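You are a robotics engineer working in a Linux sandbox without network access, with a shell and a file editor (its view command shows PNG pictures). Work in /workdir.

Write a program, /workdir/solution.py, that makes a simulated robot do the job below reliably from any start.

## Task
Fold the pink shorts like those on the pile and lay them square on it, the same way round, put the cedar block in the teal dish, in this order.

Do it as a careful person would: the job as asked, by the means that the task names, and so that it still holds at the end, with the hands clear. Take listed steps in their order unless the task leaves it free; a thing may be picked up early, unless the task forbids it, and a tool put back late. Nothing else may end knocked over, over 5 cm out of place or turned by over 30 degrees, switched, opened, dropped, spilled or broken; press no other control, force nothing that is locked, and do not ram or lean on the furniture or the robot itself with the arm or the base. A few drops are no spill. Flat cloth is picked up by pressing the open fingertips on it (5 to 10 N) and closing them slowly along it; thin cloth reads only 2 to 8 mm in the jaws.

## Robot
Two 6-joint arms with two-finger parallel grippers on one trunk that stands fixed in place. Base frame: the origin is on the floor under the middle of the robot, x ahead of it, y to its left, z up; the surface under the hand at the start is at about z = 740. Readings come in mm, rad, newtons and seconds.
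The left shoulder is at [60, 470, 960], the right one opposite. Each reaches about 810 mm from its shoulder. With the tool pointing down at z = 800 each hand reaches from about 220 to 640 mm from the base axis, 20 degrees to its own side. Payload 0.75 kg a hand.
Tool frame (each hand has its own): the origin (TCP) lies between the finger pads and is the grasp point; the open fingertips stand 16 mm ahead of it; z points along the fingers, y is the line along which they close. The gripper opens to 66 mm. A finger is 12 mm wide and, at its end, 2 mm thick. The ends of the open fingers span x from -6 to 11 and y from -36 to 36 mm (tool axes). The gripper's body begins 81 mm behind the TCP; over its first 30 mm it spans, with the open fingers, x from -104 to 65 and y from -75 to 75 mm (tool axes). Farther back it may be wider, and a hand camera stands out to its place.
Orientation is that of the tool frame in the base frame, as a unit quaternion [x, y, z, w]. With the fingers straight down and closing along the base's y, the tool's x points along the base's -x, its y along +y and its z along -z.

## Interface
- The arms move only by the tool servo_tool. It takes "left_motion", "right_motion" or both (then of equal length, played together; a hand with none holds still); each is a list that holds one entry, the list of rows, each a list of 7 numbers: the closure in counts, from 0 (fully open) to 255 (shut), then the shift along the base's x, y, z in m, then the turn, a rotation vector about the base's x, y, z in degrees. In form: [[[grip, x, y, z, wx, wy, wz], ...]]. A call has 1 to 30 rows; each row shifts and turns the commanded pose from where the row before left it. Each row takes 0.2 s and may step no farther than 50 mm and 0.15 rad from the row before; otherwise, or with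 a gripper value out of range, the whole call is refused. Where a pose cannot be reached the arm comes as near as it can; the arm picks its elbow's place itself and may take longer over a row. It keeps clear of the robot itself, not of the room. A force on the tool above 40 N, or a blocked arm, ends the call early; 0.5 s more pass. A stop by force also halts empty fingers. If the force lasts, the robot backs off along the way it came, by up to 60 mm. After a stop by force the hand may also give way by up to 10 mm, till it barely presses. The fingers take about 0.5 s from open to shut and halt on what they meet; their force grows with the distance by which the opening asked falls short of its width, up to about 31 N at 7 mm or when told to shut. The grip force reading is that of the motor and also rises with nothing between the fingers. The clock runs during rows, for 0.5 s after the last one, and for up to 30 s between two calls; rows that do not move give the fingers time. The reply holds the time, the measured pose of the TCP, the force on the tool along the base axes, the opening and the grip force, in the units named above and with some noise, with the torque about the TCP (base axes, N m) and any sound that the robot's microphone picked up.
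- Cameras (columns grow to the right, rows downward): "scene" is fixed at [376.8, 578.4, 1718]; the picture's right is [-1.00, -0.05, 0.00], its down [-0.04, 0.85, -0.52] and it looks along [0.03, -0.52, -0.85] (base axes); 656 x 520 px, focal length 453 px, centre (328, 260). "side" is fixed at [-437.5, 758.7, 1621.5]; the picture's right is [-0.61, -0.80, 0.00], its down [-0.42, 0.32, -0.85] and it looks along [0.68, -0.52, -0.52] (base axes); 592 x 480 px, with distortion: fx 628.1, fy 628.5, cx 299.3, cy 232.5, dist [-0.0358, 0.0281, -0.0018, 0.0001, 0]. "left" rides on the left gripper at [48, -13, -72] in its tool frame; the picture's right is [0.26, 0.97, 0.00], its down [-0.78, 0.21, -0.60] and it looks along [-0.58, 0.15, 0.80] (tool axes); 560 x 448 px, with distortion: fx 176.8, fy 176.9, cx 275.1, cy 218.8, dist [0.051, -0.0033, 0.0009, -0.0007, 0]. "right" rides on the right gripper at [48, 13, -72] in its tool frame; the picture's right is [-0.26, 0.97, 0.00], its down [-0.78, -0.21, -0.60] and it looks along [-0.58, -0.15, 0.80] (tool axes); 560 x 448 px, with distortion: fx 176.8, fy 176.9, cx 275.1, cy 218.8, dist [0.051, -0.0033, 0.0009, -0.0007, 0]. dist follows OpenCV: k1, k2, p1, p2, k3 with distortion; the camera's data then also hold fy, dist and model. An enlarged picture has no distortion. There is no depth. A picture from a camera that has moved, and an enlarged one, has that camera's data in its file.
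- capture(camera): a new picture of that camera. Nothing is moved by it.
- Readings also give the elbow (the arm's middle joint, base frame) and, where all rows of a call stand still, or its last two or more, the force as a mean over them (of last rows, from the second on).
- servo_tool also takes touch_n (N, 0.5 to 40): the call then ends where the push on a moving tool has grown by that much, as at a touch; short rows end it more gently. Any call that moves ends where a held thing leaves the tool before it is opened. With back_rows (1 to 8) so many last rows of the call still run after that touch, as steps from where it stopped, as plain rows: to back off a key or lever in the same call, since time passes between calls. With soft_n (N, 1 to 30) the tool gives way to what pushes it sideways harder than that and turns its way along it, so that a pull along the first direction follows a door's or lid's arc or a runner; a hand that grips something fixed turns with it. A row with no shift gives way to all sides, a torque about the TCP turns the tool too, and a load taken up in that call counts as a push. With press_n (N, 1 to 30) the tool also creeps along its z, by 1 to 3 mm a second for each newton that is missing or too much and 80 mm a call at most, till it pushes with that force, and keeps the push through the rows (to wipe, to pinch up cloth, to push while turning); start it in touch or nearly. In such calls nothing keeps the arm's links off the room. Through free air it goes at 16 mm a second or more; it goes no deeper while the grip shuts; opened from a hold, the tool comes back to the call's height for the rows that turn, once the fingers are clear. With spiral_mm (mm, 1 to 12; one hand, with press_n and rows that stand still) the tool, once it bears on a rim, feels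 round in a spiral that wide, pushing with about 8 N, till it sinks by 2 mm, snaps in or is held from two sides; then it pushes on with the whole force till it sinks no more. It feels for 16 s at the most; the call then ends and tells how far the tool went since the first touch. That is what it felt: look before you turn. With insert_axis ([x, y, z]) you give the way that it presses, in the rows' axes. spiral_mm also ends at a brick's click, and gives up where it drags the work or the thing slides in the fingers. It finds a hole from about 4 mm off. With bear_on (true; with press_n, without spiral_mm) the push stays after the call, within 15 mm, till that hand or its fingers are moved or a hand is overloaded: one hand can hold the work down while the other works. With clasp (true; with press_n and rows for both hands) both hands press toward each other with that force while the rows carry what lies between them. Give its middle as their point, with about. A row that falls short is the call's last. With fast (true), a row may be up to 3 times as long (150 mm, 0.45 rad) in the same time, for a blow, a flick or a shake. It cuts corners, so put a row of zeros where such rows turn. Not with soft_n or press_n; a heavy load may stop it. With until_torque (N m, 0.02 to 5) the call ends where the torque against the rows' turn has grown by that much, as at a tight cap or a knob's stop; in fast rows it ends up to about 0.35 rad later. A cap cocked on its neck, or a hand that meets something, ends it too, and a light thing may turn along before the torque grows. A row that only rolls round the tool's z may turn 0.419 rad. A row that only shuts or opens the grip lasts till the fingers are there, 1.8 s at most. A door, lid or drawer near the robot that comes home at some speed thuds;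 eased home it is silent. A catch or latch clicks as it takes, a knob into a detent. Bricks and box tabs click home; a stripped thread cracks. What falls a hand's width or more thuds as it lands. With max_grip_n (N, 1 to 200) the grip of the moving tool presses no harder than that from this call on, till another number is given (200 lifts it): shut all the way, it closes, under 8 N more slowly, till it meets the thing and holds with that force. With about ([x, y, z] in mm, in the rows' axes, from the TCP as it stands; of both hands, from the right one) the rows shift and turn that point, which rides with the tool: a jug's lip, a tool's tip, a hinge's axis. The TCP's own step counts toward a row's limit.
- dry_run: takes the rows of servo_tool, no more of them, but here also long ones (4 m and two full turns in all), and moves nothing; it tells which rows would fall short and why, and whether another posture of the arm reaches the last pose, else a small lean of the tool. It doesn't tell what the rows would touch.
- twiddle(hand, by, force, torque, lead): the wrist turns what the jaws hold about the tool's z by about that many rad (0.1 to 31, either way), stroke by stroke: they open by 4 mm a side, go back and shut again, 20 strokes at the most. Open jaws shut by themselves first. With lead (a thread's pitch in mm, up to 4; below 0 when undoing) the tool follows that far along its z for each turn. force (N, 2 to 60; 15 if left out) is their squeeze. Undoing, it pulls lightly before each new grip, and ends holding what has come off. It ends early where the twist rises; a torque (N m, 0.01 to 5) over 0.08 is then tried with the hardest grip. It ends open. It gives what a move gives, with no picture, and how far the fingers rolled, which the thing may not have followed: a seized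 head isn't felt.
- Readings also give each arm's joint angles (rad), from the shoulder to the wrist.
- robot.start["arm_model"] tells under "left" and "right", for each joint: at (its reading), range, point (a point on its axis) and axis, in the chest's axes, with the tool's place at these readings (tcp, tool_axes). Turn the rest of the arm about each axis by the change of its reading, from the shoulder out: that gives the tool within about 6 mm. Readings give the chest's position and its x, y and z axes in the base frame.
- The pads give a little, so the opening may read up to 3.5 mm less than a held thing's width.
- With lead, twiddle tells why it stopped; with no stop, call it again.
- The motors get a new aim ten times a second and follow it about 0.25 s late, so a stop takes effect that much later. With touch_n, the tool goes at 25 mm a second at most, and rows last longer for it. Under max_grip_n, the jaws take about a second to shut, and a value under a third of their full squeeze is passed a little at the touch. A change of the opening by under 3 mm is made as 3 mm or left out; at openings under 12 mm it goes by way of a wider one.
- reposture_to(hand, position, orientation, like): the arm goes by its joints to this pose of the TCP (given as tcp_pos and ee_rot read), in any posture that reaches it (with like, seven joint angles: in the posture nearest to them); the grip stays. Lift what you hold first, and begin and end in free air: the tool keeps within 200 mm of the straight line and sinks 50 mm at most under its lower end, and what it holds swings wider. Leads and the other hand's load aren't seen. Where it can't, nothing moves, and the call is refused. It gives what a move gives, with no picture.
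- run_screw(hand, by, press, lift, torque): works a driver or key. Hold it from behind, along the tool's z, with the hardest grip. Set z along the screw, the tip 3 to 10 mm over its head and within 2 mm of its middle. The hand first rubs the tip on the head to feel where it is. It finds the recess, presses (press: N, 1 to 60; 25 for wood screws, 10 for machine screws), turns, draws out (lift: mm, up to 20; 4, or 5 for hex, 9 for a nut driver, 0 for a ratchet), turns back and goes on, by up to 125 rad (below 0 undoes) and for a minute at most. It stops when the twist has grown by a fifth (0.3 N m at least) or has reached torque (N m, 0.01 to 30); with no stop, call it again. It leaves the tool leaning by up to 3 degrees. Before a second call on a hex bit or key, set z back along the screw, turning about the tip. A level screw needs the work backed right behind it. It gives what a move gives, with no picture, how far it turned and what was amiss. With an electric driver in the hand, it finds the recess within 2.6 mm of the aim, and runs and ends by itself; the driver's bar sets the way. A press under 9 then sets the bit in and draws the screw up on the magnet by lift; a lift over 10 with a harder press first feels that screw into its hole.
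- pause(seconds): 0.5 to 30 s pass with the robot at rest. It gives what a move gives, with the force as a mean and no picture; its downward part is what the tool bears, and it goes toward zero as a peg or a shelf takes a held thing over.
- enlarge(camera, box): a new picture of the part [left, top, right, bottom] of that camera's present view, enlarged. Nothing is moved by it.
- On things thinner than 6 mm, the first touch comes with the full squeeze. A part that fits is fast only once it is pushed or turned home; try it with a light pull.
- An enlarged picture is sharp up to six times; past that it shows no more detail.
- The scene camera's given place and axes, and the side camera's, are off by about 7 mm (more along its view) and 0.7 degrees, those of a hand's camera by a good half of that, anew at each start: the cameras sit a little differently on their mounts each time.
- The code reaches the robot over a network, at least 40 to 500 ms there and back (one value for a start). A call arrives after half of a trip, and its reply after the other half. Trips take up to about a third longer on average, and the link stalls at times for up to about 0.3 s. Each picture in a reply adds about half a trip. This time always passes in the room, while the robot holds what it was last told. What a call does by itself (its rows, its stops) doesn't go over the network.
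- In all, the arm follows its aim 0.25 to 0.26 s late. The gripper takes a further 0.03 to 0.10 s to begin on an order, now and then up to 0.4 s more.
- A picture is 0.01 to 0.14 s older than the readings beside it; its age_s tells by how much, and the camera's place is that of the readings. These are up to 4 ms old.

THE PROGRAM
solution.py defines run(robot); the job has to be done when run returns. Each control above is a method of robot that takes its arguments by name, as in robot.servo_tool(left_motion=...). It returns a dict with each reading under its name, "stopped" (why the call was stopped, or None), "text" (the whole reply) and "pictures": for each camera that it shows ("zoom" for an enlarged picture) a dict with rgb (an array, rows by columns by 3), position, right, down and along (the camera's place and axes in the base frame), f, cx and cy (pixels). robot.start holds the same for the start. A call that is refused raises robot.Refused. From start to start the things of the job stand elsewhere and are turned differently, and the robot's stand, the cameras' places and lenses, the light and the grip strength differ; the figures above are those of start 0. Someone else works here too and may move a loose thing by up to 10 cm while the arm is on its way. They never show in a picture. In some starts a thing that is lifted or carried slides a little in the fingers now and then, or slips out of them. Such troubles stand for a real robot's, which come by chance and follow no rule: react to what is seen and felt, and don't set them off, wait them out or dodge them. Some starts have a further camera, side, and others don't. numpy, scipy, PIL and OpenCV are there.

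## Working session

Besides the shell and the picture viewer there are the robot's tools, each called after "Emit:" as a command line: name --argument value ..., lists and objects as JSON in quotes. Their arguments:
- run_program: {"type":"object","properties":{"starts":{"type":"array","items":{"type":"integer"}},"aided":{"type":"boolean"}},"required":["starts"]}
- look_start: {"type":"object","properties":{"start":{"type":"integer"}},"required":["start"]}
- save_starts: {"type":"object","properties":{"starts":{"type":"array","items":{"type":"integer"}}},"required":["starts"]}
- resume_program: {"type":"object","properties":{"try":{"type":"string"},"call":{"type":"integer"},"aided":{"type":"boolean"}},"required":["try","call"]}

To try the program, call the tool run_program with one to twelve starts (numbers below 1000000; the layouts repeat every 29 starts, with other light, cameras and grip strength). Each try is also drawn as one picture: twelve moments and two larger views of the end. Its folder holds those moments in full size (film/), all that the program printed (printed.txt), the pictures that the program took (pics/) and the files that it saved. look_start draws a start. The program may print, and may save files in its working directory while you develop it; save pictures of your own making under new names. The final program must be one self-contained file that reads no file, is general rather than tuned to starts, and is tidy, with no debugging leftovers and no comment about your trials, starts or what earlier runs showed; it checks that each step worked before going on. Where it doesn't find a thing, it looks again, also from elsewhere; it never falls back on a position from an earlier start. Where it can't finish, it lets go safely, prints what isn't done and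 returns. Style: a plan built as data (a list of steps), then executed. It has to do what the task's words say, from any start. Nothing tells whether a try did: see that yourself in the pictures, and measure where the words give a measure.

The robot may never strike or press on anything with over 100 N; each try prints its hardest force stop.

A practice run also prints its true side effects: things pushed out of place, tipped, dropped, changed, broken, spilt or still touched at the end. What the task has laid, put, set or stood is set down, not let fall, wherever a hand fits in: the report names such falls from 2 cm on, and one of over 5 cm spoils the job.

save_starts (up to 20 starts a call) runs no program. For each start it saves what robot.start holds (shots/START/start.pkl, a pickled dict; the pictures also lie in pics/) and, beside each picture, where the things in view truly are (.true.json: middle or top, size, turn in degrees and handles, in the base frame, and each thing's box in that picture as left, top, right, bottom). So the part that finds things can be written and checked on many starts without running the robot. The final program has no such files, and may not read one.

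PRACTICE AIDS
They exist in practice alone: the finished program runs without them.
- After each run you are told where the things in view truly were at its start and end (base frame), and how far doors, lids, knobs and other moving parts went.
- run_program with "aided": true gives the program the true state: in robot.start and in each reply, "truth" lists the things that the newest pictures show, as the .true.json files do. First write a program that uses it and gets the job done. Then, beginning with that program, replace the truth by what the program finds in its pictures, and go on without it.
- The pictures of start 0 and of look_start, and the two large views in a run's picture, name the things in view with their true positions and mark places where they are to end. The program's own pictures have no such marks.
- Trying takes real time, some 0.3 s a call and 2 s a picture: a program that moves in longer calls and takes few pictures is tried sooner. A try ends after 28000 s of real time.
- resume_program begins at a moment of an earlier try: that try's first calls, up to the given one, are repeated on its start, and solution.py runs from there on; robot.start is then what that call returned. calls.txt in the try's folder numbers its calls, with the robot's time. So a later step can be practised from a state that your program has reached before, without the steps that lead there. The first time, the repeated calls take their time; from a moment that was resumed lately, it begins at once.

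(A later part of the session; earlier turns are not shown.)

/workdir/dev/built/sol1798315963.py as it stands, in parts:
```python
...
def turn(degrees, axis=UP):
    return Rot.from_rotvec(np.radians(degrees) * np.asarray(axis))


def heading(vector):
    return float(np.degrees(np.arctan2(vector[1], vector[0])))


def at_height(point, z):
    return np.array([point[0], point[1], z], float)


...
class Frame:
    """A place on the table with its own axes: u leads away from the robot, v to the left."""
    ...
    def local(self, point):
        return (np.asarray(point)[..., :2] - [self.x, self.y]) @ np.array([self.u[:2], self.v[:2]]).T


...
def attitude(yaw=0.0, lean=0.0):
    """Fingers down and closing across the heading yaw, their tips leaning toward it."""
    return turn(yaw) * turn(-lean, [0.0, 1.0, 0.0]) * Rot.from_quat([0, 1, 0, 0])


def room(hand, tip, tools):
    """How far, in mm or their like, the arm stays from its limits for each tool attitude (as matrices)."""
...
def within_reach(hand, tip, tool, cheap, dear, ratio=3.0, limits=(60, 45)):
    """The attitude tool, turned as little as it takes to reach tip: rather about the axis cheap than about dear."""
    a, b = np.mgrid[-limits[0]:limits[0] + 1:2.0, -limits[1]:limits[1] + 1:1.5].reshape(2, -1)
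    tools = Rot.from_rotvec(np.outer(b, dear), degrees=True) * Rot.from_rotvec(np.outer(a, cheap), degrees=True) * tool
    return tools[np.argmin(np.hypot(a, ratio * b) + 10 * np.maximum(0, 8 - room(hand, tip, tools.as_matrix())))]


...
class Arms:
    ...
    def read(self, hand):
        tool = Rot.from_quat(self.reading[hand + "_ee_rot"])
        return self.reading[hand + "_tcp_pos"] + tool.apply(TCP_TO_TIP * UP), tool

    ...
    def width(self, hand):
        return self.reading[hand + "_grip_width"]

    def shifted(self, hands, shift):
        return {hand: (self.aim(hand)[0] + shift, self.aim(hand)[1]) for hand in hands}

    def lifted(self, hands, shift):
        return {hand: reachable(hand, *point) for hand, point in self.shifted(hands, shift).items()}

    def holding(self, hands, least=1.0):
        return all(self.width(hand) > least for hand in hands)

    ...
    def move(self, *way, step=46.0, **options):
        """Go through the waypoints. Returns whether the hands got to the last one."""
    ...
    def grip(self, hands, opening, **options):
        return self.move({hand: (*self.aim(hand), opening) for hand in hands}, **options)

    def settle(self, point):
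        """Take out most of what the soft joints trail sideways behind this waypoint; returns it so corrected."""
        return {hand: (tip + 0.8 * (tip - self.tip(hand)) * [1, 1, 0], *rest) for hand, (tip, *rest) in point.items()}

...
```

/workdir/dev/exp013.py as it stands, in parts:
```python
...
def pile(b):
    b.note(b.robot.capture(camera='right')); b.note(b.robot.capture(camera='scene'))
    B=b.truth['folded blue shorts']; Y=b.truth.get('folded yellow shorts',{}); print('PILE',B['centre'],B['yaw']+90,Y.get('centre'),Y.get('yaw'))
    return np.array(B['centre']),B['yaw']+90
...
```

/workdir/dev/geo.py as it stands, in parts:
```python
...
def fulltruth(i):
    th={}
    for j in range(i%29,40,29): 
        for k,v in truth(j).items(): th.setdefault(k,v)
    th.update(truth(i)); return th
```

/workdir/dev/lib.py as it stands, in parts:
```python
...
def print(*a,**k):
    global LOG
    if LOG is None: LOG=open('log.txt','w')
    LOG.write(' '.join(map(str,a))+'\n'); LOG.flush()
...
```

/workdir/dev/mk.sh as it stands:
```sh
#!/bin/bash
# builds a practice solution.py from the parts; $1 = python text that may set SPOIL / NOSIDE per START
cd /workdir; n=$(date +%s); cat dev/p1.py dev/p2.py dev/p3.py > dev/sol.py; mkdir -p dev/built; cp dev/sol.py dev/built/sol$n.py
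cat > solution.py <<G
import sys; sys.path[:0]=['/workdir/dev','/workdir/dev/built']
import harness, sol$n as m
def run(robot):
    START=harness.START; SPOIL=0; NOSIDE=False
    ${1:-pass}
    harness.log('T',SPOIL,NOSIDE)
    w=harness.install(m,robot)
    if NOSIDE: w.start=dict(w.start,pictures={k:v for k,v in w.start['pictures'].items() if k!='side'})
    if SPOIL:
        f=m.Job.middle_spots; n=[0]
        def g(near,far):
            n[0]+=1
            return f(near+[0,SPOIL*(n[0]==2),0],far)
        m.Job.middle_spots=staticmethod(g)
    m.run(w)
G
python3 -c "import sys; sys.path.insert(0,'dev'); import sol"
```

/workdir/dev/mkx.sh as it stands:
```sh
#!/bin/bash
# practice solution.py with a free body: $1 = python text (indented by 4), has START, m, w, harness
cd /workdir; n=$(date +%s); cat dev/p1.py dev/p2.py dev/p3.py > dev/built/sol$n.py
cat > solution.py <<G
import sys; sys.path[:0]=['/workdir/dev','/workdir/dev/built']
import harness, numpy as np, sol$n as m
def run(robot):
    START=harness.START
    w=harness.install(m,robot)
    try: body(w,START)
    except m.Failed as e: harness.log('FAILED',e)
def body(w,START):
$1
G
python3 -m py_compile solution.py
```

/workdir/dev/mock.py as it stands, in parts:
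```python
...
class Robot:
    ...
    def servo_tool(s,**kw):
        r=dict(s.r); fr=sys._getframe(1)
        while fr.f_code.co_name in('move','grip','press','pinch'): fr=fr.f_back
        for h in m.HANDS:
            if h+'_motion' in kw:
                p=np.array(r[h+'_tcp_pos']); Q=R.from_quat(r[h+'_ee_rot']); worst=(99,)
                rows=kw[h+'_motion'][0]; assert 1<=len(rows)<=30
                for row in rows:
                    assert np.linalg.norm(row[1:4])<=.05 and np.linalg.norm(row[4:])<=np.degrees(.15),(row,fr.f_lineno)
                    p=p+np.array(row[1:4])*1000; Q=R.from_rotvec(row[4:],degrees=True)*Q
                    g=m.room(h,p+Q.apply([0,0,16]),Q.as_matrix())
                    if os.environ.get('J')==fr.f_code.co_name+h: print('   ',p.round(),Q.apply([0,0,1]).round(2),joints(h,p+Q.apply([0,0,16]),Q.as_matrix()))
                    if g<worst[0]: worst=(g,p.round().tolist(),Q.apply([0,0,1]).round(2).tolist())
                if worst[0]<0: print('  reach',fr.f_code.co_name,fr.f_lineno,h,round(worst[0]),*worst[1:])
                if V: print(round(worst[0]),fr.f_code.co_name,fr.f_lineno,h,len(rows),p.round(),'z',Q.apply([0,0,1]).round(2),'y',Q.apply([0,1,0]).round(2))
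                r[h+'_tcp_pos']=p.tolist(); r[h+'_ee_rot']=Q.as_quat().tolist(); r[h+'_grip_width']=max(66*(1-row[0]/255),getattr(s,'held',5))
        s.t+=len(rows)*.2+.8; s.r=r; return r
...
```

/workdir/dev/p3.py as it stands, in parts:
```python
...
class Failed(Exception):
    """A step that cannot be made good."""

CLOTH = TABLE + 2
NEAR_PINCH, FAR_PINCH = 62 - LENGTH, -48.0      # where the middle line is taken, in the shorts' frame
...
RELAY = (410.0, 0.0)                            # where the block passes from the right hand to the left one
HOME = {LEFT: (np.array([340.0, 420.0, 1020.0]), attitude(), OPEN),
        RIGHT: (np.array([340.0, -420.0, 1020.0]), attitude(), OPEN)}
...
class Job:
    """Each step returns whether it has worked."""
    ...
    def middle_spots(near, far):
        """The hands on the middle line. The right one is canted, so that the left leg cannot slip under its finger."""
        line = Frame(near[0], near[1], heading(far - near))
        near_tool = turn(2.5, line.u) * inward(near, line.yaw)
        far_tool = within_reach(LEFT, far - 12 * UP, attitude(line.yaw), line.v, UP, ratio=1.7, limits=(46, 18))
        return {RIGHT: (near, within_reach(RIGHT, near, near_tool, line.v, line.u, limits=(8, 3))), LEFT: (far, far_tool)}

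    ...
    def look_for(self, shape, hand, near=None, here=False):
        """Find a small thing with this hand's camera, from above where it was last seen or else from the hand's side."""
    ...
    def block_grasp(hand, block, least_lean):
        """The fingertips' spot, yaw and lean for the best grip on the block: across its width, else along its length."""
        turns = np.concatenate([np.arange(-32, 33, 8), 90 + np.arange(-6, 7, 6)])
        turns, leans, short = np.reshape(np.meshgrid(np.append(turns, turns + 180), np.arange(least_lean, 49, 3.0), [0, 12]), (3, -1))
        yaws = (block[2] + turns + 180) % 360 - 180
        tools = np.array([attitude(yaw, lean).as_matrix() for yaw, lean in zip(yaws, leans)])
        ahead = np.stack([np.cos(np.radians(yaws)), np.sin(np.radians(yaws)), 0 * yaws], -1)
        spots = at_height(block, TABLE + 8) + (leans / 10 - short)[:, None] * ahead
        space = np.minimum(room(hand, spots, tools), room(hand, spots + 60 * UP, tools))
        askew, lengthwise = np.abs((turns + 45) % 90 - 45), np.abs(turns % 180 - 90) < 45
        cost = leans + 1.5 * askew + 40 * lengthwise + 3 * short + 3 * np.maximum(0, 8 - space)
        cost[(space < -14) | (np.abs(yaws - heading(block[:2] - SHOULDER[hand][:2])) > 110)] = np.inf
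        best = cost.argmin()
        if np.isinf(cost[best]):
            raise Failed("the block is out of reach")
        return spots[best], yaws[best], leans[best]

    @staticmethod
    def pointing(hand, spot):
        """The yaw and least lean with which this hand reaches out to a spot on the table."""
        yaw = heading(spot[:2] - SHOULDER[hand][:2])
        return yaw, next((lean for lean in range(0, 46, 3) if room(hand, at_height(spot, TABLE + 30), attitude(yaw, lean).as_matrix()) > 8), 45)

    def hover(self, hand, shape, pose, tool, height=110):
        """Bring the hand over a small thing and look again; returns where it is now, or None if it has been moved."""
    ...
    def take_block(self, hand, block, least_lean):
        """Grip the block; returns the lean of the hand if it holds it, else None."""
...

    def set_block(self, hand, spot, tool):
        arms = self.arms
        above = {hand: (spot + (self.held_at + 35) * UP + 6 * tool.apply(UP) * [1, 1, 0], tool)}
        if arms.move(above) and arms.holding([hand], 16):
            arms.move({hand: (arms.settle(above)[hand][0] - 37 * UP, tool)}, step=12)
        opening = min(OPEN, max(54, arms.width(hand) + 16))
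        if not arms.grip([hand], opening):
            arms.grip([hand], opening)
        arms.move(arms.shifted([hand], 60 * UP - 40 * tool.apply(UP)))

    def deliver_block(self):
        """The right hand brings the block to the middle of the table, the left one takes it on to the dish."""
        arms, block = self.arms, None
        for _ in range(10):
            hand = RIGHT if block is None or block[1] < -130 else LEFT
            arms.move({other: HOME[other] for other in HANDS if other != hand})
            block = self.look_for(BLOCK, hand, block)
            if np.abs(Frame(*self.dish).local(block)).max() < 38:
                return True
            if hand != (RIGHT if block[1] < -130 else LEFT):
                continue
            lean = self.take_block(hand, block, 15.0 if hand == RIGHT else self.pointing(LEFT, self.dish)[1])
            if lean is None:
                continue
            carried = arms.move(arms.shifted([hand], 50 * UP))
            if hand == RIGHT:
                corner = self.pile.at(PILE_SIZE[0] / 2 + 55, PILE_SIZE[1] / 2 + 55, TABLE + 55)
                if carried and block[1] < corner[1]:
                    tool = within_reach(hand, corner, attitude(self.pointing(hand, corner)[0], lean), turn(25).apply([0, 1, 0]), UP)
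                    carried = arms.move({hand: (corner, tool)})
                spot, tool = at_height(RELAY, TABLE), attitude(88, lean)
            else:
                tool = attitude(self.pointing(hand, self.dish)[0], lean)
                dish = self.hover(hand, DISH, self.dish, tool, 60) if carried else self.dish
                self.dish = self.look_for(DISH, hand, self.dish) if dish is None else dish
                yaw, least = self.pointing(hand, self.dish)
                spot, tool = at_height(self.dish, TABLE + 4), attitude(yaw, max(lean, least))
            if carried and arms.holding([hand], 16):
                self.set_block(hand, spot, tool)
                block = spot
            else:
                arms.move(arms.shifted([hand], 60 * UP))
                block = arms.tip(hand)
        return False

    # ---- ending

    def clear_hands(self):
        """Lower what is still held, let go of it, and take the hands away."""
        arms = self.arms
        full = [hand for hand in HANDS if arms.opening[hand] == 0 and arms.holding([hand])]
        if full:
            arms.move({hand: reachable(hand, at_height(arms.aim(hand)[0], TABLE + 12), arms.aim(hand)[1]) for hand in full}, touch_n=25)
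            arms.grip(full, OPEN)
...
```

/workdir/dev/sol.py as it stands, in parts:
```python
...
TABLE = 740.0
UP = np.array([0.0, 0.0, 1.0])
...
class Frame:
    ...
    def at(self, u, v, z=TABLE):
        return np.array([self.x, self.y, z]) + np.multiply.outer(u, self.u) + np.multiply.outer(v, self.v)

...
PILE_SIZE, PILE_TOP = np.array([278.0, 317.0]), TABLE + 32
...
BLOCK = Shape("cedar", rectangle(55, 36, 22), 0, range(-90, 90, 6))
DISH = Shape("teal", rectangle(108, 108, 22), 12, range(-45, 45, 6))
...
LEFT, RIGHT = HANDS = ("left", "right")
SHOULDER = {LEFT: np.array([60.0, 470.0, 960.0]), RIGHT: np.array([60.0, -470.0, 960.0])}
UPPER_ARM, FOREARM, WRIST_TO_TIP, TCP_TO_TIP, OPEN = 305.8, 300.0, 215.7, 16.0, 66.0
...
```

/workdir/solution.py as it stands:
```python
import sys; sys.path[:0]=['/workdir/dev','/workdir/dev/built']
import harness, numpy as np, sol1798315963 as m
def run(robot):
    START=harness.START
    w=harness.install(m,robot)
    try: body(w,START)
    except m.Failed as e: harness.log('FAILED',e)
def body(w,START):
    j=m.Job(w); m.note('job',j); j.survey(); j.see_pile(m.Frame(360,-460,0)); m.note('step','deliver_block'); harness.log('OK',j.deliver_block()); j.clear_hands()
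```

```bash
cd /workdir/dev && python3 - <<'E'
s=open('p3.py').read()
s=s.replace("40 * lengthwise","90 * lengthwise")
a=s.index('    def set_block(self'); b=s.index('    # ---- ending')
s=s[:a]+'''    def set_block(self, hand, spot, tool):
        """Set the block down on the spot, unless it slips out on the way there."""
        arms = self.arms
        above = {hand: (spot + (self.held_at + 35) * UP + 6 * tool.apply(UP) * [1, 1, 0], tool)}
        arrived = arms.holding([hand], 16) and (arms.move(above) or arms.holding([hand], 16) and arms.move(above, step=20))
        if not arms.holding([hand], 16):
            arms.move(arms.lifted([hand], 60 * UP))
            return
        if not arrived:
            raise Failed("the block cannot be brought to its place")
        arms.move({hand: (arms.settle(above)[hand][0] - 37 * UP, tool)}, step=12)
        opening = min(OPEN, max(54, arms.width(hand) + 16))
        if not arms.grip([hand], opening):
            arms.grip([hand], opening)
        arms.move(arms.shifted([hand], 60 * UP - 40 * tool.apply(UP)))

    def deliver_block(self):
        """The right hand brings the block to the middle of the table, the left one takes it on to the dish."""
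        arms, block = self.arms, None
        for _ in range(8):
            hand = RIGHT if block is None or block[1] < -130 else LEFT
            arms.move({other: HOME[other] for other in HANDS if other != hand})
            block = self.look_for(BLOCK, hand, block)
            if np.abs(Frame(*self.dish).local(block)).max() < 38:
                return True
            if hand != (RIGHT if block[1] < -130 else LEFT):
                continue
            lean = self.take_block(hand, block, 15.0 if hand == RIGHT else self.pointing(LEFT, self.dish)[1])
            if lean is None:
                continue
            arms.move(arms.shifted([hand], 50 * UP))
            if hand == RIGHT:
                corner = self.pile.at(PILE_SIZE[0] / 2 + 55, PILE_SIZE[1] / 2 + 55, TABLE + 58)
                if block[1] < corner[1] and arms.holding([hand], 16):
                    tool = attitude(self.pointing(hand, corner)[0], min(lean, 24))
                    arms.move({hand: (corner, within_reach(hand, corner, tool, turn(25).apply([0, 1, 0]), UP))})
                spot, tool = at_height(RELAY, TABLE), attitude(88, lean)
            else:
                if arms.holding([hand], 16):
                    dish = self.hover(hand, DISH, self.dish, attitude(*self.pointing(hand, self.dish, 15)), 60)
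                    self.dish = self.look_for(DISH, hand, self.dish) if dish is None else dish
                spot, tool = at_height(self.dish, TABLE + 4), attitude(*self.pointing(hand, self.dish, lean))
            self.set_block(hand, spot, tool)
            block = arms.tip(hand)
        return False

'''+s[b:]
s=s.replace('''    def pointing(hand, spot):
        """The yaw and least lean with which this hand reaches out to a spot on the table."""
        yaw = heading(spot[:2] - SHOULDER[hand][:2])
        return yaw, next((lean for lean in range(0, 46, 3) if room(hand, at_height(spot, TABLE + 30), attitude(yaw, lean).as_matrix()) > 8), 45)
''','''    def pointing(hand, spot, least_lean=0.0):
        """The yaw and lean with which this hand reaches out to a spot on the table."""
        yaw, tip = heading(spot[:2] - SHOULDER[hand][:2]), at_height(spot, TABLE + 30)
        return yaw, next((lean for lean in np.arange(least_lean, 49, 3) if room(hand, tip, attitude(yaw, lean).as_matrix()) > 8), 48)
''')
s=s.replace("attitude(*self.pointing(hand, self.dish, 15)), 60)","attitude(*self.pointing(hand, self.dish, min(lean, 24))), 60)")
open('p3.py','w').write(s)
s=open('mock.py').read()
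s=s.replace("g=m.room(h,p+Q.apply([0,0,16]),Q.as_matrix())","g=m.room(h,p+Q.apply([0,0,16]),Q.as_matrix()); jb=joints(h,p+Q.apply([0,0,16]),Q.as_matrix())[2]; g=min(g,(jb-float(os.environ.get('B',0)))*200)")
open('mock.py','w').write(s)
E
bash mk.sh;  B=0.3 python3 mock.py $(seq 0 28) 2>&1 | grep -v "take_middle" | tr '\n' ';' | sed 's/ time [0-9]*//g'; python3 - <<'E'
import sys; sys.path.insert(0,'/workdir/dev')
import geo,numpy as np,sol as m,time
for i in (4,5,13,15,16,17,19,21,22):
    b=geo.fulltruth(i).get('cedar block'); c=np.array([*b['centre'][:2],b['yaw']])
    s,y,l=m.Job.block_grasp('right',c,15.); t=(y-c[2]+90)%180-90
    print(i,f'{(s[:2]-c[:2]).round()} yaw {y:.0f} lean {l:.0f} turn {t:.0f} room {m.room("right",s,m.attitude(y,l).as_matrix()):.0f}')
E
```

```text
start 0;  reach lay_on_pile 871 left -10 [522.0, -129.0, 1021.0] [0.71, -0.66, -0.24];  reach lay_on_pile 875 left -6 [519.0, -130.0, 1001.0] [0.71, -0.65, -0.28];start 1;  reach lay_on_pile 871 left -16 [489.0, -73.0, 1056.0] [0.65, -0.68, -0.36];  reach lay_on_pile 875 left -12 [531.0, -126.0, 1001.0] [0.72, -0.65, -0.23];  reach lay_on_pile 875 right -2 [473.0, -319.0, 897.0] [0.58, 0.11, -0.81];start 2;  reach lay_on_pile 871 left -14 [530.0, -127.0, 1020.0] [0.72, -0.66, -0.2];  reach lay_on_pile 875 left -8 [527.0, -128.0, 1001.0] [0.74, -0.64, -0.24];  reach lay_on_pile 875 right -2 [467.0, -320.0, 897.0] [0.58, 0.11, -0.81];start 3;  reach halve 681 left -20 [598.0, 17.0, 890.0] [0.67, -0.49, -0.56];  reach lay_on_pile 871 left -16 [489.0, -73.0, 1056.0] [0.65, -0.68, -0.36];  reach lay_on_pile 875 left -12 [531.0, -126.0, 1001.0] [0.72, -0.65, -0.23];  reach lay_on_pile 875 right -2 [473.0, -319.0, 897.0] [0.58, 0.11, -0.81];start 4;start 5;  reach halve 681 left -20 [598.0, 17.0, 890.0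] [0.67, -0.49, -0.56];  reach lay_on_pile 871 left -16 [489.0, -73.0, 1056.0] [0.65, -0.68, -0.36];  reach lay_on_pile 875 left -12 [531.0, -126.0, 1001.0] [0.72, -0.65, -0.23];  reach lay_on_pile 875 right -2 [473.0, -319.0, 897.0] [0.58, 0.11, -0.81];start 6;  reach halve 681 left -20 [598.0, 17.0, 890.0] [0.67, -0.49, -0.56];  reach lay_on_pile 871 left -20 [533.0, -125.0, 1020.0] [0.71, -0.67, -0.21];  reach lay_on_pile 875 left -12 [530.0, -126.0, 1001.0] [0.72, -0.65, -0.25];  reach lay_on_pile 875 right -2 [471.0, -319.0, 897.0] [0.58, 0.11, -0.81];start 7;  reach lay_on_pile 871 left -10 [525.0, -128.0, 1020.0] [0.73, -0.65, -0.22];  reach lay_on_pile 875 left -6 [523.0, -129.0, 1001.0] [0.73, -0.64, -0.26];  reach lay_on_pile 875 right -2 [460.0, -320.0, 897.0] [0.58, 0.1, -0.81];start 8;  reach lay_on_pile 871 left -8 [522.0, -129.0, 1021.0] [0.72, -0.66, -0.24];  reach lay_on_pile 875 left -4 [520.0, -129.0, 1001.0] [0.71, -0.64, -0.28];  reach lay_on_pile 875 right -2 [457.0, -321.0, 897.0] [0.58, 0.1, -0.81];start 9;  reach halve 681 left -20 [598.0, 17.0, 890.0] [0.67, -0.49, -0.56];  reach lay_on_pile 871 left -16 [489.0, -73.0, 1056.0] [0.65, -0.68, -0.36];  reach lay_on_pile 875 left -12 [531.0, -126.0, 1001.0] [0.72, -0.65, -0.23];  reach lay_on_pile 875 right -2 [473.0, -319.0, 897.0] [0.58, 0.11, -0.81];start 10;  reach lay_on_pile 871 left -16 [489.0, -73.0, 1056.0] [0.65, -0.68, -0.36];  reach lay_on_pile 875 left -12 [531.0, -126.0, 1001.0] [0.72, -0.65, -0.23];  reach lay_on_pile 875 right -2 [473.0, -319.0, 897.0] [0.58, 0.11, -0.81];start 11;  reach lay_on_pile 871 left -16 [489.0, -73.0, 1056.0] [0.65, -0.68, -0.36];  reach lay_on_pile 875 left -12 [531.0, -126.0, 1001.0] [0.72, -0.65, -0.23];  reach lay_on_pile 875 right -2 [473.0, -319.0, 897.0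] [0.58, 0.11, -0.81];start 12;start 13;  reach lay_on_pile 871 left -16 [489.0, -73.0, 1056.0] [0.65, -0.68, -0.36];  reach lay_on_pile 875 left -12 [531.0, -126.0, 1001.0] [0.72, -0.65, -0.23];  reach lay_on_pile 875 right -2 [473.0, -319.0, 897.0] [0.58, 0.11, -0.81];start 14;  reach halve 681 left -14 [598.0, 6.0, 889.0] [0.67, -0.5, -0.56];  reach lay_on_pile 871 left -16 [489.0, -73.0, 1056.0] [0.65, -0.68, -0.36];  reach lay_on_pile 875 left -12 [531.0, -126.0, 1001.0] [0.72, -0.65, -0.23];  reach lay_on_pile 875 right -2 [473.0, -319.0, 897.0] [0.58, 0.11, -0.81];start 15;  reach lay_on_pile 871 left -16 [489.0, -73.0, 1056.0] [0.65, -0.68, -0.36];  reach lay_on_pile 875 left -12 [531.0, -126.0, 1001.0] [0.72, -0.65, -0.23];  reach lay_on_pile 875 right -2 [473.0, -319.0, 897.0] [0.58, 0.11, -0.81];start 16;  reach halve 681 left -22 [598.0, 1.0, 889.0] [0.67, -0.51, -0.54];  reach lay_on_pile 871 left -16 [489.0, -73.0, 1056.0] [0.65, -0.68, -0.36];  reach lay_on_pile 875 left -12 [531.0, -126.0, 1001.0] [0.72, -0.65, -0.23];  reach lay_on_pile 875 right -2 [473.0, -319.0, 897.0] [0.58, 0.11, -0.81];start 17;  reach lay_on_pile 871 left -16 [489.0, -73.0, 1056.0] [0.65, -0.68, -0.36];  reach lay_on_pile 875 left -12 [531.0, -126.0, 1001.0] [0.72, -0.65, -0.23];  reach lay_on_pile 875 right -2 [473.0, -319.0, 897.0] [0.58, 0.11, -0.81];start 18;  reach halve 681 left -18 [594.0, -6.0, 902.0] [0.72, -0.48, -0.5];  reach lay_on_pile 871 left -16 [489.0, -73.0, 1056.0] [0.65, -0.68, -0.36];  reach lay_on_pile 875 left -12 [531.0, -126.0, 1001.0] [0.72, -0.65, -0.23];  reach lay_on_pile 875 right -2 [473.0, -319.0, 897.0] [0.58, 0.11, -0.81];start 19;start 20;  reach lay_on_pile 871 left -6 [513.0, -131.0, 1022.0] [0.69, -0.67, -0.29];  reach lay_on_pile 875 right -2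 [446.0, -323.0, 897.0] [0.58, 0.1, -0.81];start 21;  reach lay_on_pile 871 left -10 [526.0, -128.0, 1020.0] [0.73, -0.65, -0.22];  reach lay_on_pile 875 left -6 [523.0, -129.0, 1001.0] [0.73, -0.64, -0.26];  reach lay_on_pile 875 right -2 [460.0, -320.0, 897.0] [0.58, 0.1, -0.81];start 22;  reach lay_on_pile 871 left -16 [489.0, -73.0, 1056.0] [0.65, -0.68, -0.36];  reach lay_on_pile 875 left -12 [531.0, -126.0, 1001.0] [0.72, -0.65, -0.23];  reach lay_on_pile 875 right -2 [473.0, -319.0, 897.0] [0.58, 0.11, -0.81];start 23;  reach halve 681 left -20 [598.0, 17.0, 890.0] [0.67, -0.49, -0.56];  reach lay_on_pile 871 left -16 [489.0, -73.0, 1056.0] [0.65, -0.68, -0.36];  reach lay_on_pile 875 left -12 [531.0, -126.0, 1001.0] [0.72, -0.65, -0.23];  reach lay_on_pile 875 right -2 [473.0, -319.0, 897.0] [0.58, 0.11, -0.81];start 24;  reach lay_on_pile 871 left -16 [489.0, -73.0, 1056.0] [0.65, -0.68, -0.36];  reach lay_on_pile 875 left -12 [531.0, -126.0, 1001.0] [0.72, -0.65, -0.23];  reach lay_on_pile 875 right -2 [473.0, -319.0, 897.0] [0.58, 0.11, -0.81];start 25;  reach halve 681 left -20 [598.0, 17.0, 890.0] [0.67, -0.49, -0.56];  reach lay_on_pile 871 left -16 [489.0, -73.0, 1056.0] [0.65, -0.68, -0.36];  reach lay_on_pile 875 left -12 [531.0, -126.0, 1001.0] [0.72, -0.65, -0.23];  reach lay_on_pile 875 right -2 [473.0, -319.0, 897.0] [0.58, 0.11, -0.81];start 26;  reach lay_on_pile 871 left -16 [489.0, -73.0, 1056.0] [0.65, -0.68, -0.36];  reach lay_on_pile 875 left -12 [531.0, -126.0, 1001.0] [0.72, -0.65, -0.23];  reach lay_on_pile 875 right -2 [473.0, -319.0, 897.0] [0.58, 0.11, -0.81];start 27;  reach lay_on_pile 871 left -16 [489.0, -73.0, 1056.0] [0.65, -0.68, -0.36];  reach lay_on_pile 875 left -12 [531.0, -126.0, 1001.0] [0.72, -0.65, -0.23];  reach lay_on_pile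 875 right -2 [473.0, -319.0, 897.0] [0.58, 0.11, -0.81];start 28;4 [ 2. -2.] yaw -41 lean 33 turn 16 room 10
5 [1. 2.] yaw 71 lean 21 turn -8 room 10
13 [3. 1.] yaw 18 lean 33 turn 0 room 12
15 [3. 4.] yaw 57 lean 48 turn 0 room 8
16 [2. 3.] yaw 51 lean 39 turn -32 room 7
17 [ 4. -1.] yaw -19 lean 42 turn 0 room 12
19 [3. 1.] yaw 11 lean 27 turn 0 room 17
21 [3. 3.] yaw 50 lean 45 turn -32 room 8
22 [ 4. -1.] yaw -22 lean 39 turn 16 room 9
```

```bash
cd /workdir && sed -i 's/cost = leans + 1.5 \* askew/cost = np.maximum(leans, 2 * leans - 36) + 1.5 * askew/' dev/p3.py && sed -i 's/near_tool = turn(2.5, line.u)/near_tool = turn(CANT, line.u)/; s/^CLOTH = TABLE + 2$/CLOTH = TABLE + 2\nCANT = 2.5                                      # degrees/' dev/p3.py && rm -rf /tmp/cnt && mkdir -p /tmp/cnt && bash dev/mkx.sh "    import os
    for k in range(9):
        try: os.mkdir(f'/tmp/cnt/{START}_{k}'); break
        except OSError: pass
    m.CANT=[2.5,0.5,-1.5,4.5][k]; harness.log('T',m.CANT)
    if START==49: w.start=dict(w.start,pictures={k:v for k,v in w.start['pictures'].items() if k!='side'})
    j=m.Job(w); m.note('job',j); j.survey(); m.note('step','centre_shorts')
    for _ in range(3):
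        if j.centre_shorts(): break
    j.join_legs(); m.note('step','take_middle'); j.take_middle()"
```

```text
(no output)
```

Emit:
run_program --starts '[49,49,49,49,10,10,10,10,21,21,21,21]' --aided true

```text
start 49: the program ran to its end; ended at 36 s after 41 calls; force stops 0; side effects: fs shorts is still touched; picture: runs/035_start49/film.png
truly, at the start (base frame, mm): pink shorts middle [426.0, 40.0, 743.0], its own corners (two of the hem, then the upper outer ends) [[188.0, -277.0, 746.0], [188.0, 357.0, 746.0], [668.0, 239.0, 746.0], [667.0, -155.0, 750.0]], the middle of its top edge [668.0, 40.0, 743.0], 100% lying open; cedar block middle [567.0, -467.0, 751.0], turned -115.0 degrees; teal dish top [473.0, 408.0, 744.0], turned -109.0 degrees; folded blue shorts middle [316.0, -457.0, 764.0], turned -90.0 degrees; folded yellow shorts middle [322.0, -463.0, 748.0], turned -92.0 degrees
truly, at the end (base frame, mm): pink shorts middle [423.0, 58.0, 770.0], its own corners (two of the hem, then the upper outer ends) [[163.0, -111.0, 752.0], [147.0, 182.0, 756.0], [628.0, 245.0, 749.0], [654.0, -102.0, 750.0]], the middle of its top edge [667.0, 90.0, 753.0], 73% lying open; cedar block middle [567.0, -467.0, 751.0], turned -115.0 degrees; teal dish top [473.0, 408.0, 744.0], turned -109.0 degrees; teal dish middle [473.0, 408.0, 751.0], turned -109.0 degrees

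start 10: the program ran to its end; ended at 41 s after 45 calls; force stops 0; side effects: fs shorts is still touched; picture: runs/035_start10/film.png
truly, at the start (base frame, mm): pink shorts middle [476.0, -60.0, 743.0], its own corners (two of the hem, then the upper outer ends) [[238.0, -377.0, 746.0], [238.0, 257.0, 746.0], [718.0, 139.0, 746.0], [717.0, -255.0, 750.0]], the middle of its top edge [718.0, -60.0, 743.0], 100% lying open; cedar block middle [615.0, -551.0, 751.0], turned 141.0 degrees; teal dish top [531.0, 336.0, 744.0], turned -76.0 degrees; folded blue shorts middle [410.0, -549.0, 764.0], turned -85.0 degrees; folded yellow shorts middle [417.0, -554.0, 748.0], turned -88.0 degrees; teal dish middle [531.0, 336.0, 751.0], turned -76.0 degrees
truly, at the end (base frame, mm): pink shorts middle [453.0, 47.0, 768.0], its own corners (two of the hem, then the upper outer ends) [[206.0, -148.0, 751.0], [174.0, 159.0, 750.0], [651.0, 241.0, 745.0], [694.0, -96.0, 750.0]], the middle of its top edge [685.0, 76.0, 770.0], 73% lying open; cedar block middle [615.0, -551.0, 751.0], turned 141.0 degrees; teal dish top [531.0, 336.0, 744.0], turned -76.0 degrees; teal dish middle [531.0, 336.0, 751.0], turned -76.0 degrees

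start 21: the program ran to its end; ended at 47 s after 43 calls; force stops 0; side effects: fs shorts is still touched; picture: runs/035_start21/film.png
truly, at the start (base frame, mm): pink shorts middle [426.0, 40.0, 743.0], its own corners (two of the hem, then the upper outer ends) [[188.0, -277.0, 746.0], [188.0, 357.0, 746.0], [668.0, 239.0, 746.0], [667.0, -155.0, 750.0]], the middle of its top edge [668.0, 40.0, 743.0], 100% lying open; cedar block middle [719.0, -252.0, 751.0], turned -98.0 degrees; teal dish top [638.0, 364.0, 744.0], turned -117.0 degrees; folded blue shorts middle [342.0, -457.0, 764.0], turned -80.0 degrees; folded yellow shorts middle [349.0, -462.0, 748.0], turned -83.0 degrees; teal dish middle [638.0, 364.0, 751.0], turned -117.0 degrees
truly, at the end (base frame, mm): pink shorts middle [425.0, 61.0, 767.0], its own corners (two of the hem, then the upper outer ends) [[166.0, -110.0, 755.0], [151.0, 210.0, 756.0], [640.0, 243.0, 745.0], [652.0, -96.0, 756.0]], the middle of its top edge [659.0, 83.0, 777.0], 74% lying open; cedar block middle [719.0, -252.0, 751.0], turned -98.0 degrees; teal dish top [638.0, 364.0, 744.0], turned -117.0 degrees; teal dish middle [638.0, 364.0, 751.0], turned -117.0 degrees
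```

```bash
cd /workdir && cat > dev/pin2.py <<'E'
import sys,glob,re,json,numpy as np
for r in sys.argv[1:]:
  for d in sorted(glob.glob(f'/workdir/runs/{r}_start*'),key=lambda f:int(f.split('start')[1])):
    L=open(d+'/log.txt').read()
    if 'STEP take_middle' not in L: continue
    S=L.split('STEP take_middle')[1].split('STEP halve')[0]; T=L.split('\n')[0]
    P=re.findall(r'SNAP pressed \d+ (\S+)',S); Q=re.findall(r'SNAP shut \d+ (\S+)',S); R=re.findall(r'retreat \[([^]]*)\]',S)
    tips=re.findall(r' r(\[[^]]*\]) e(\S+).*tilt=(\S+).*\n.*SNAP pressed',S); w=re.findall(r' r(\[[^]]*\]) e\S+ F\S+ w=(\S+).*\n.*SNAP shut',S)
    for p,q,ret,t,w in list(zip(P,Q,R,tips,w))[:1]:
        p,q=np.array(json.loads(p)),np.array(json.loads(q)); tip=np.array(json.loads(t[0])); tip2=np.array(json.loads(w[0]))
        print(r,d.split('start')[1],T[2:9].replace("{'lead'",''),'drag L,R',p[1,1]-q[1,1],q[0,1]-p[0,1],'width',p[1,1]-p[0,1],'off',round(tip[1]-(p[0,1]+p[1,1])/2-6),'hand',tip2[1]-tip[1],'tilt',t[2],'w',w[1],'ret',*ret.split())
E
python3 dev/pin2.py 027 032 033 035
```

```text
027 3  drag L,R 3 38 width 527 off 0 hand 2 tilt 2.9 w 5.3 ret 32 34
027 19  drag L,R 23 20 width 523 off -8 hand 3 tilt 3.3 w 4.2 ret 36 28
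027 21  drag L,R 1 37 width 522 off 5 hand 4 tilt 1.5 w 3.9 ret 10 48
027 60  drag L,R 10 34 width 527 off 6 hand 5 tilt 1.4 w 4.4 ret 36 38
027 71  drag L,R 9 30 width 525 off -8 hand 4 tilt 2.1 w 3.5 ret 38 38
027 73  drag L,R 16 33 width 523 off 0 hand 3 tilt 1.6 w 4.0 ret 38 40
027 80  drag L,R 2 35 width 528 off -8 hand 2 tilt 1.6 w 3.6 ret 30 30
027 83  drag L,R 8 25 width 524 off -9 hand 4 tilt 2.7 w 9.4 ret 32 46
027 89  drag L,R 7 39 width 526 off 3 hand 4 tilt 1.3 w 4.0 ret 26 48
027 93  drag L,R 6 37 width 525 off 4 hand 3 tilt 1.8 w 4.0 ret 36 34
027 96  drag L,R 10 14 width 527 off 6 hand 3 tilt 3.0 w 5.3 ret 34 36
032 21  drag L,R 3 38 width 524 off 5 hand 4 tilt 1.5 w 4.2 ret 56 72
032 83  drag L,R 6 30 width 523 off -6 hand 4 tilt 2.8 w 4.7 ret 54 72
032 93  drag L,R 4 37 width 525 off 4 hand 2 tilt 1.8 w 4.2 ret 64 72
032 96  drag L,R 13 24 width 533 off 4 hand 4 tilt 2.6 w 7.6 ret 60 70
032 101  drag L,R 7 28 width 526 off -1 hand 3 tilt 1.1 w 9.2 ret 54 74
032 104  drag L,R 14 35 width 519 off 0 hand 5 tilt 1.4 w 4.2 ret 54 58
032 107  drag L,R 10 24 width 532 off -4 hand 4 tilt 2.0 w 5.4 ret 60 72
032 111  drag L,R 12 34 width 532 off 3 hand 3 tilt 3.1 w 5.0 ret 40 66
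032 114  drag L,R 5 38 width 530 off 2 hand 5 tilt 2.9 w 3.6 ret 58 46
032 117  drag L,R 16 8 width 528 off -4 hand 6 tilt 3.2 w 7.6 ret 48 38
033 11 0 False drag L,R 7 19 width 522 off 1 hand 3 tilt 2.9 w 6.6 ret 56 68
033 16 0 False drag L,R 1 38 width 522 off 1 hand 6 tilt 1.1 w 4.3 ret 44 74
033 34 0 False drag L,R 0 37 width 522 off -6 hand 4 tilt 3.4 w 4.1 ret 62 68
033 38 0 False drag L,R 17 20 width 528 off 1 hand 3 tilt 2.9 w 12.8 ret 70 84
033 40 0 True drag L,R 3 34 width 520 off 3 hand 4 tilt 2.6 w 8.4 ret 58 74
033 42 0 True drag L,R 6 29 width 525 off -2 hand 3 tilt 2.4 w 8.5 ret 50 74
033 45 0 True drag L,R 13 31 width 527 off -4 hand 3 tilt 1.2 w 3.8 ret 60 78
033 49 0 True drag L,R -10 34 width 536 off -5 hand 3 tilt 2.0 w 3.1 ret -44 86
033 62 -24 Fal drag L,R -15 33 width 514 off -33 hand 2 tilt 3.0 w 3.8 ret 0 96
033 65 34 Fals drag L,R -9 28 width 530 off -11 hand 49 tilt 1.8 w 2.9 ret 84 26
035 21 2.5 drag L,R 4 36 width 526 off 2 hand 5 tilt 1.8 w 3.9 ret 58 70
035 49 2.5 drag L,R 13 37 width 533 off -4 hand 5 tilt 1.9 w 4.0 ret 26 84
```

```bash
cd /workdir && bash dev/mkx.sh "    m.CANT=0.7 if START in (49,10,21,16,34,80,3,40) else -1.0; harness.log('T',m.CANT)
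    if START in (49,40): w.start=dict(w.start,pictures={k:v for k,v in w.start['pictures'].items() if k!='side'})
    j=m.Job(w); m.note('job',j); j.survey(); m.note('step','centre_shorts')
    for _ in range(3):
        if j.centre_shorts(): break
    j.join_legs(); m.note('step','take_middle'); j.take_middle()"; sed -i "s/P=re.findall(r'SNAP pressed \\\\d+ (\\\\S+)',S)/P=re.findall(r'SNAP pressed \\\\d+ (\\\\S+)',S)/" dev/pin2.py; grep -n "SNAP pressed" -B2 runs/035_start10/log.txt | cut -c1-100; ls dev/*.md dev/*.txt 2>/dev/null; grep -n "cant\|2.5, line" dev/p3_0*.py | cut -c1-170
```

```text
26-32 press:434 t=33.1 l[640,66,745] e[-1,2,7] F[-9,8,10] w=66.0 g=0.1 M[0.25,0.16,0.21] a[-0.3,-0.2
27-33 press:439 t=34.0 l[642,65,745] e[1,1,13] F[-10,9,14] w=66.0 g=0.0 M[0.28,0.12,0.23] a[-0.4,-0.
28: SNAP pressed 35 [[245,-247,742],[178,277,740],[668,270,745],[716,-123,749]] [700,72,743] 765.0
dev/p3_023.py:83:        """The hands on the middle line. The right one is canted, so that the left leg cannot slip under its finger."""
dev/p3_025.py:83:        """The hands on the middle line. The right one is canted, so that the left leg cannot slip under its finger."""
dev/p3_026.py:91:        """The hands on the middle line. The right one is canted, so that the left leg cannot slip under its finger."""
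dev/p3_026.py:93:        near_tool = turn(2.5, line.u) * inward(near, line.yaw)
dev/p3_032.py:94:        """The hands on the middle line. The right one is canted, so that the left leg cannot slip under its finger."""
dev/p3_032.py:96:        near_tool = turn(2.5, line.u) * inward(near, line.yaw)
dev/p3_033.py:94:        """The hands on the middle line. The right one is canted, so that the left leg cannot slip under its finger."""
dev/p3_033.py:96:        near_tool = turn(2.5, line.u) * inward(near, line.yaw)
```

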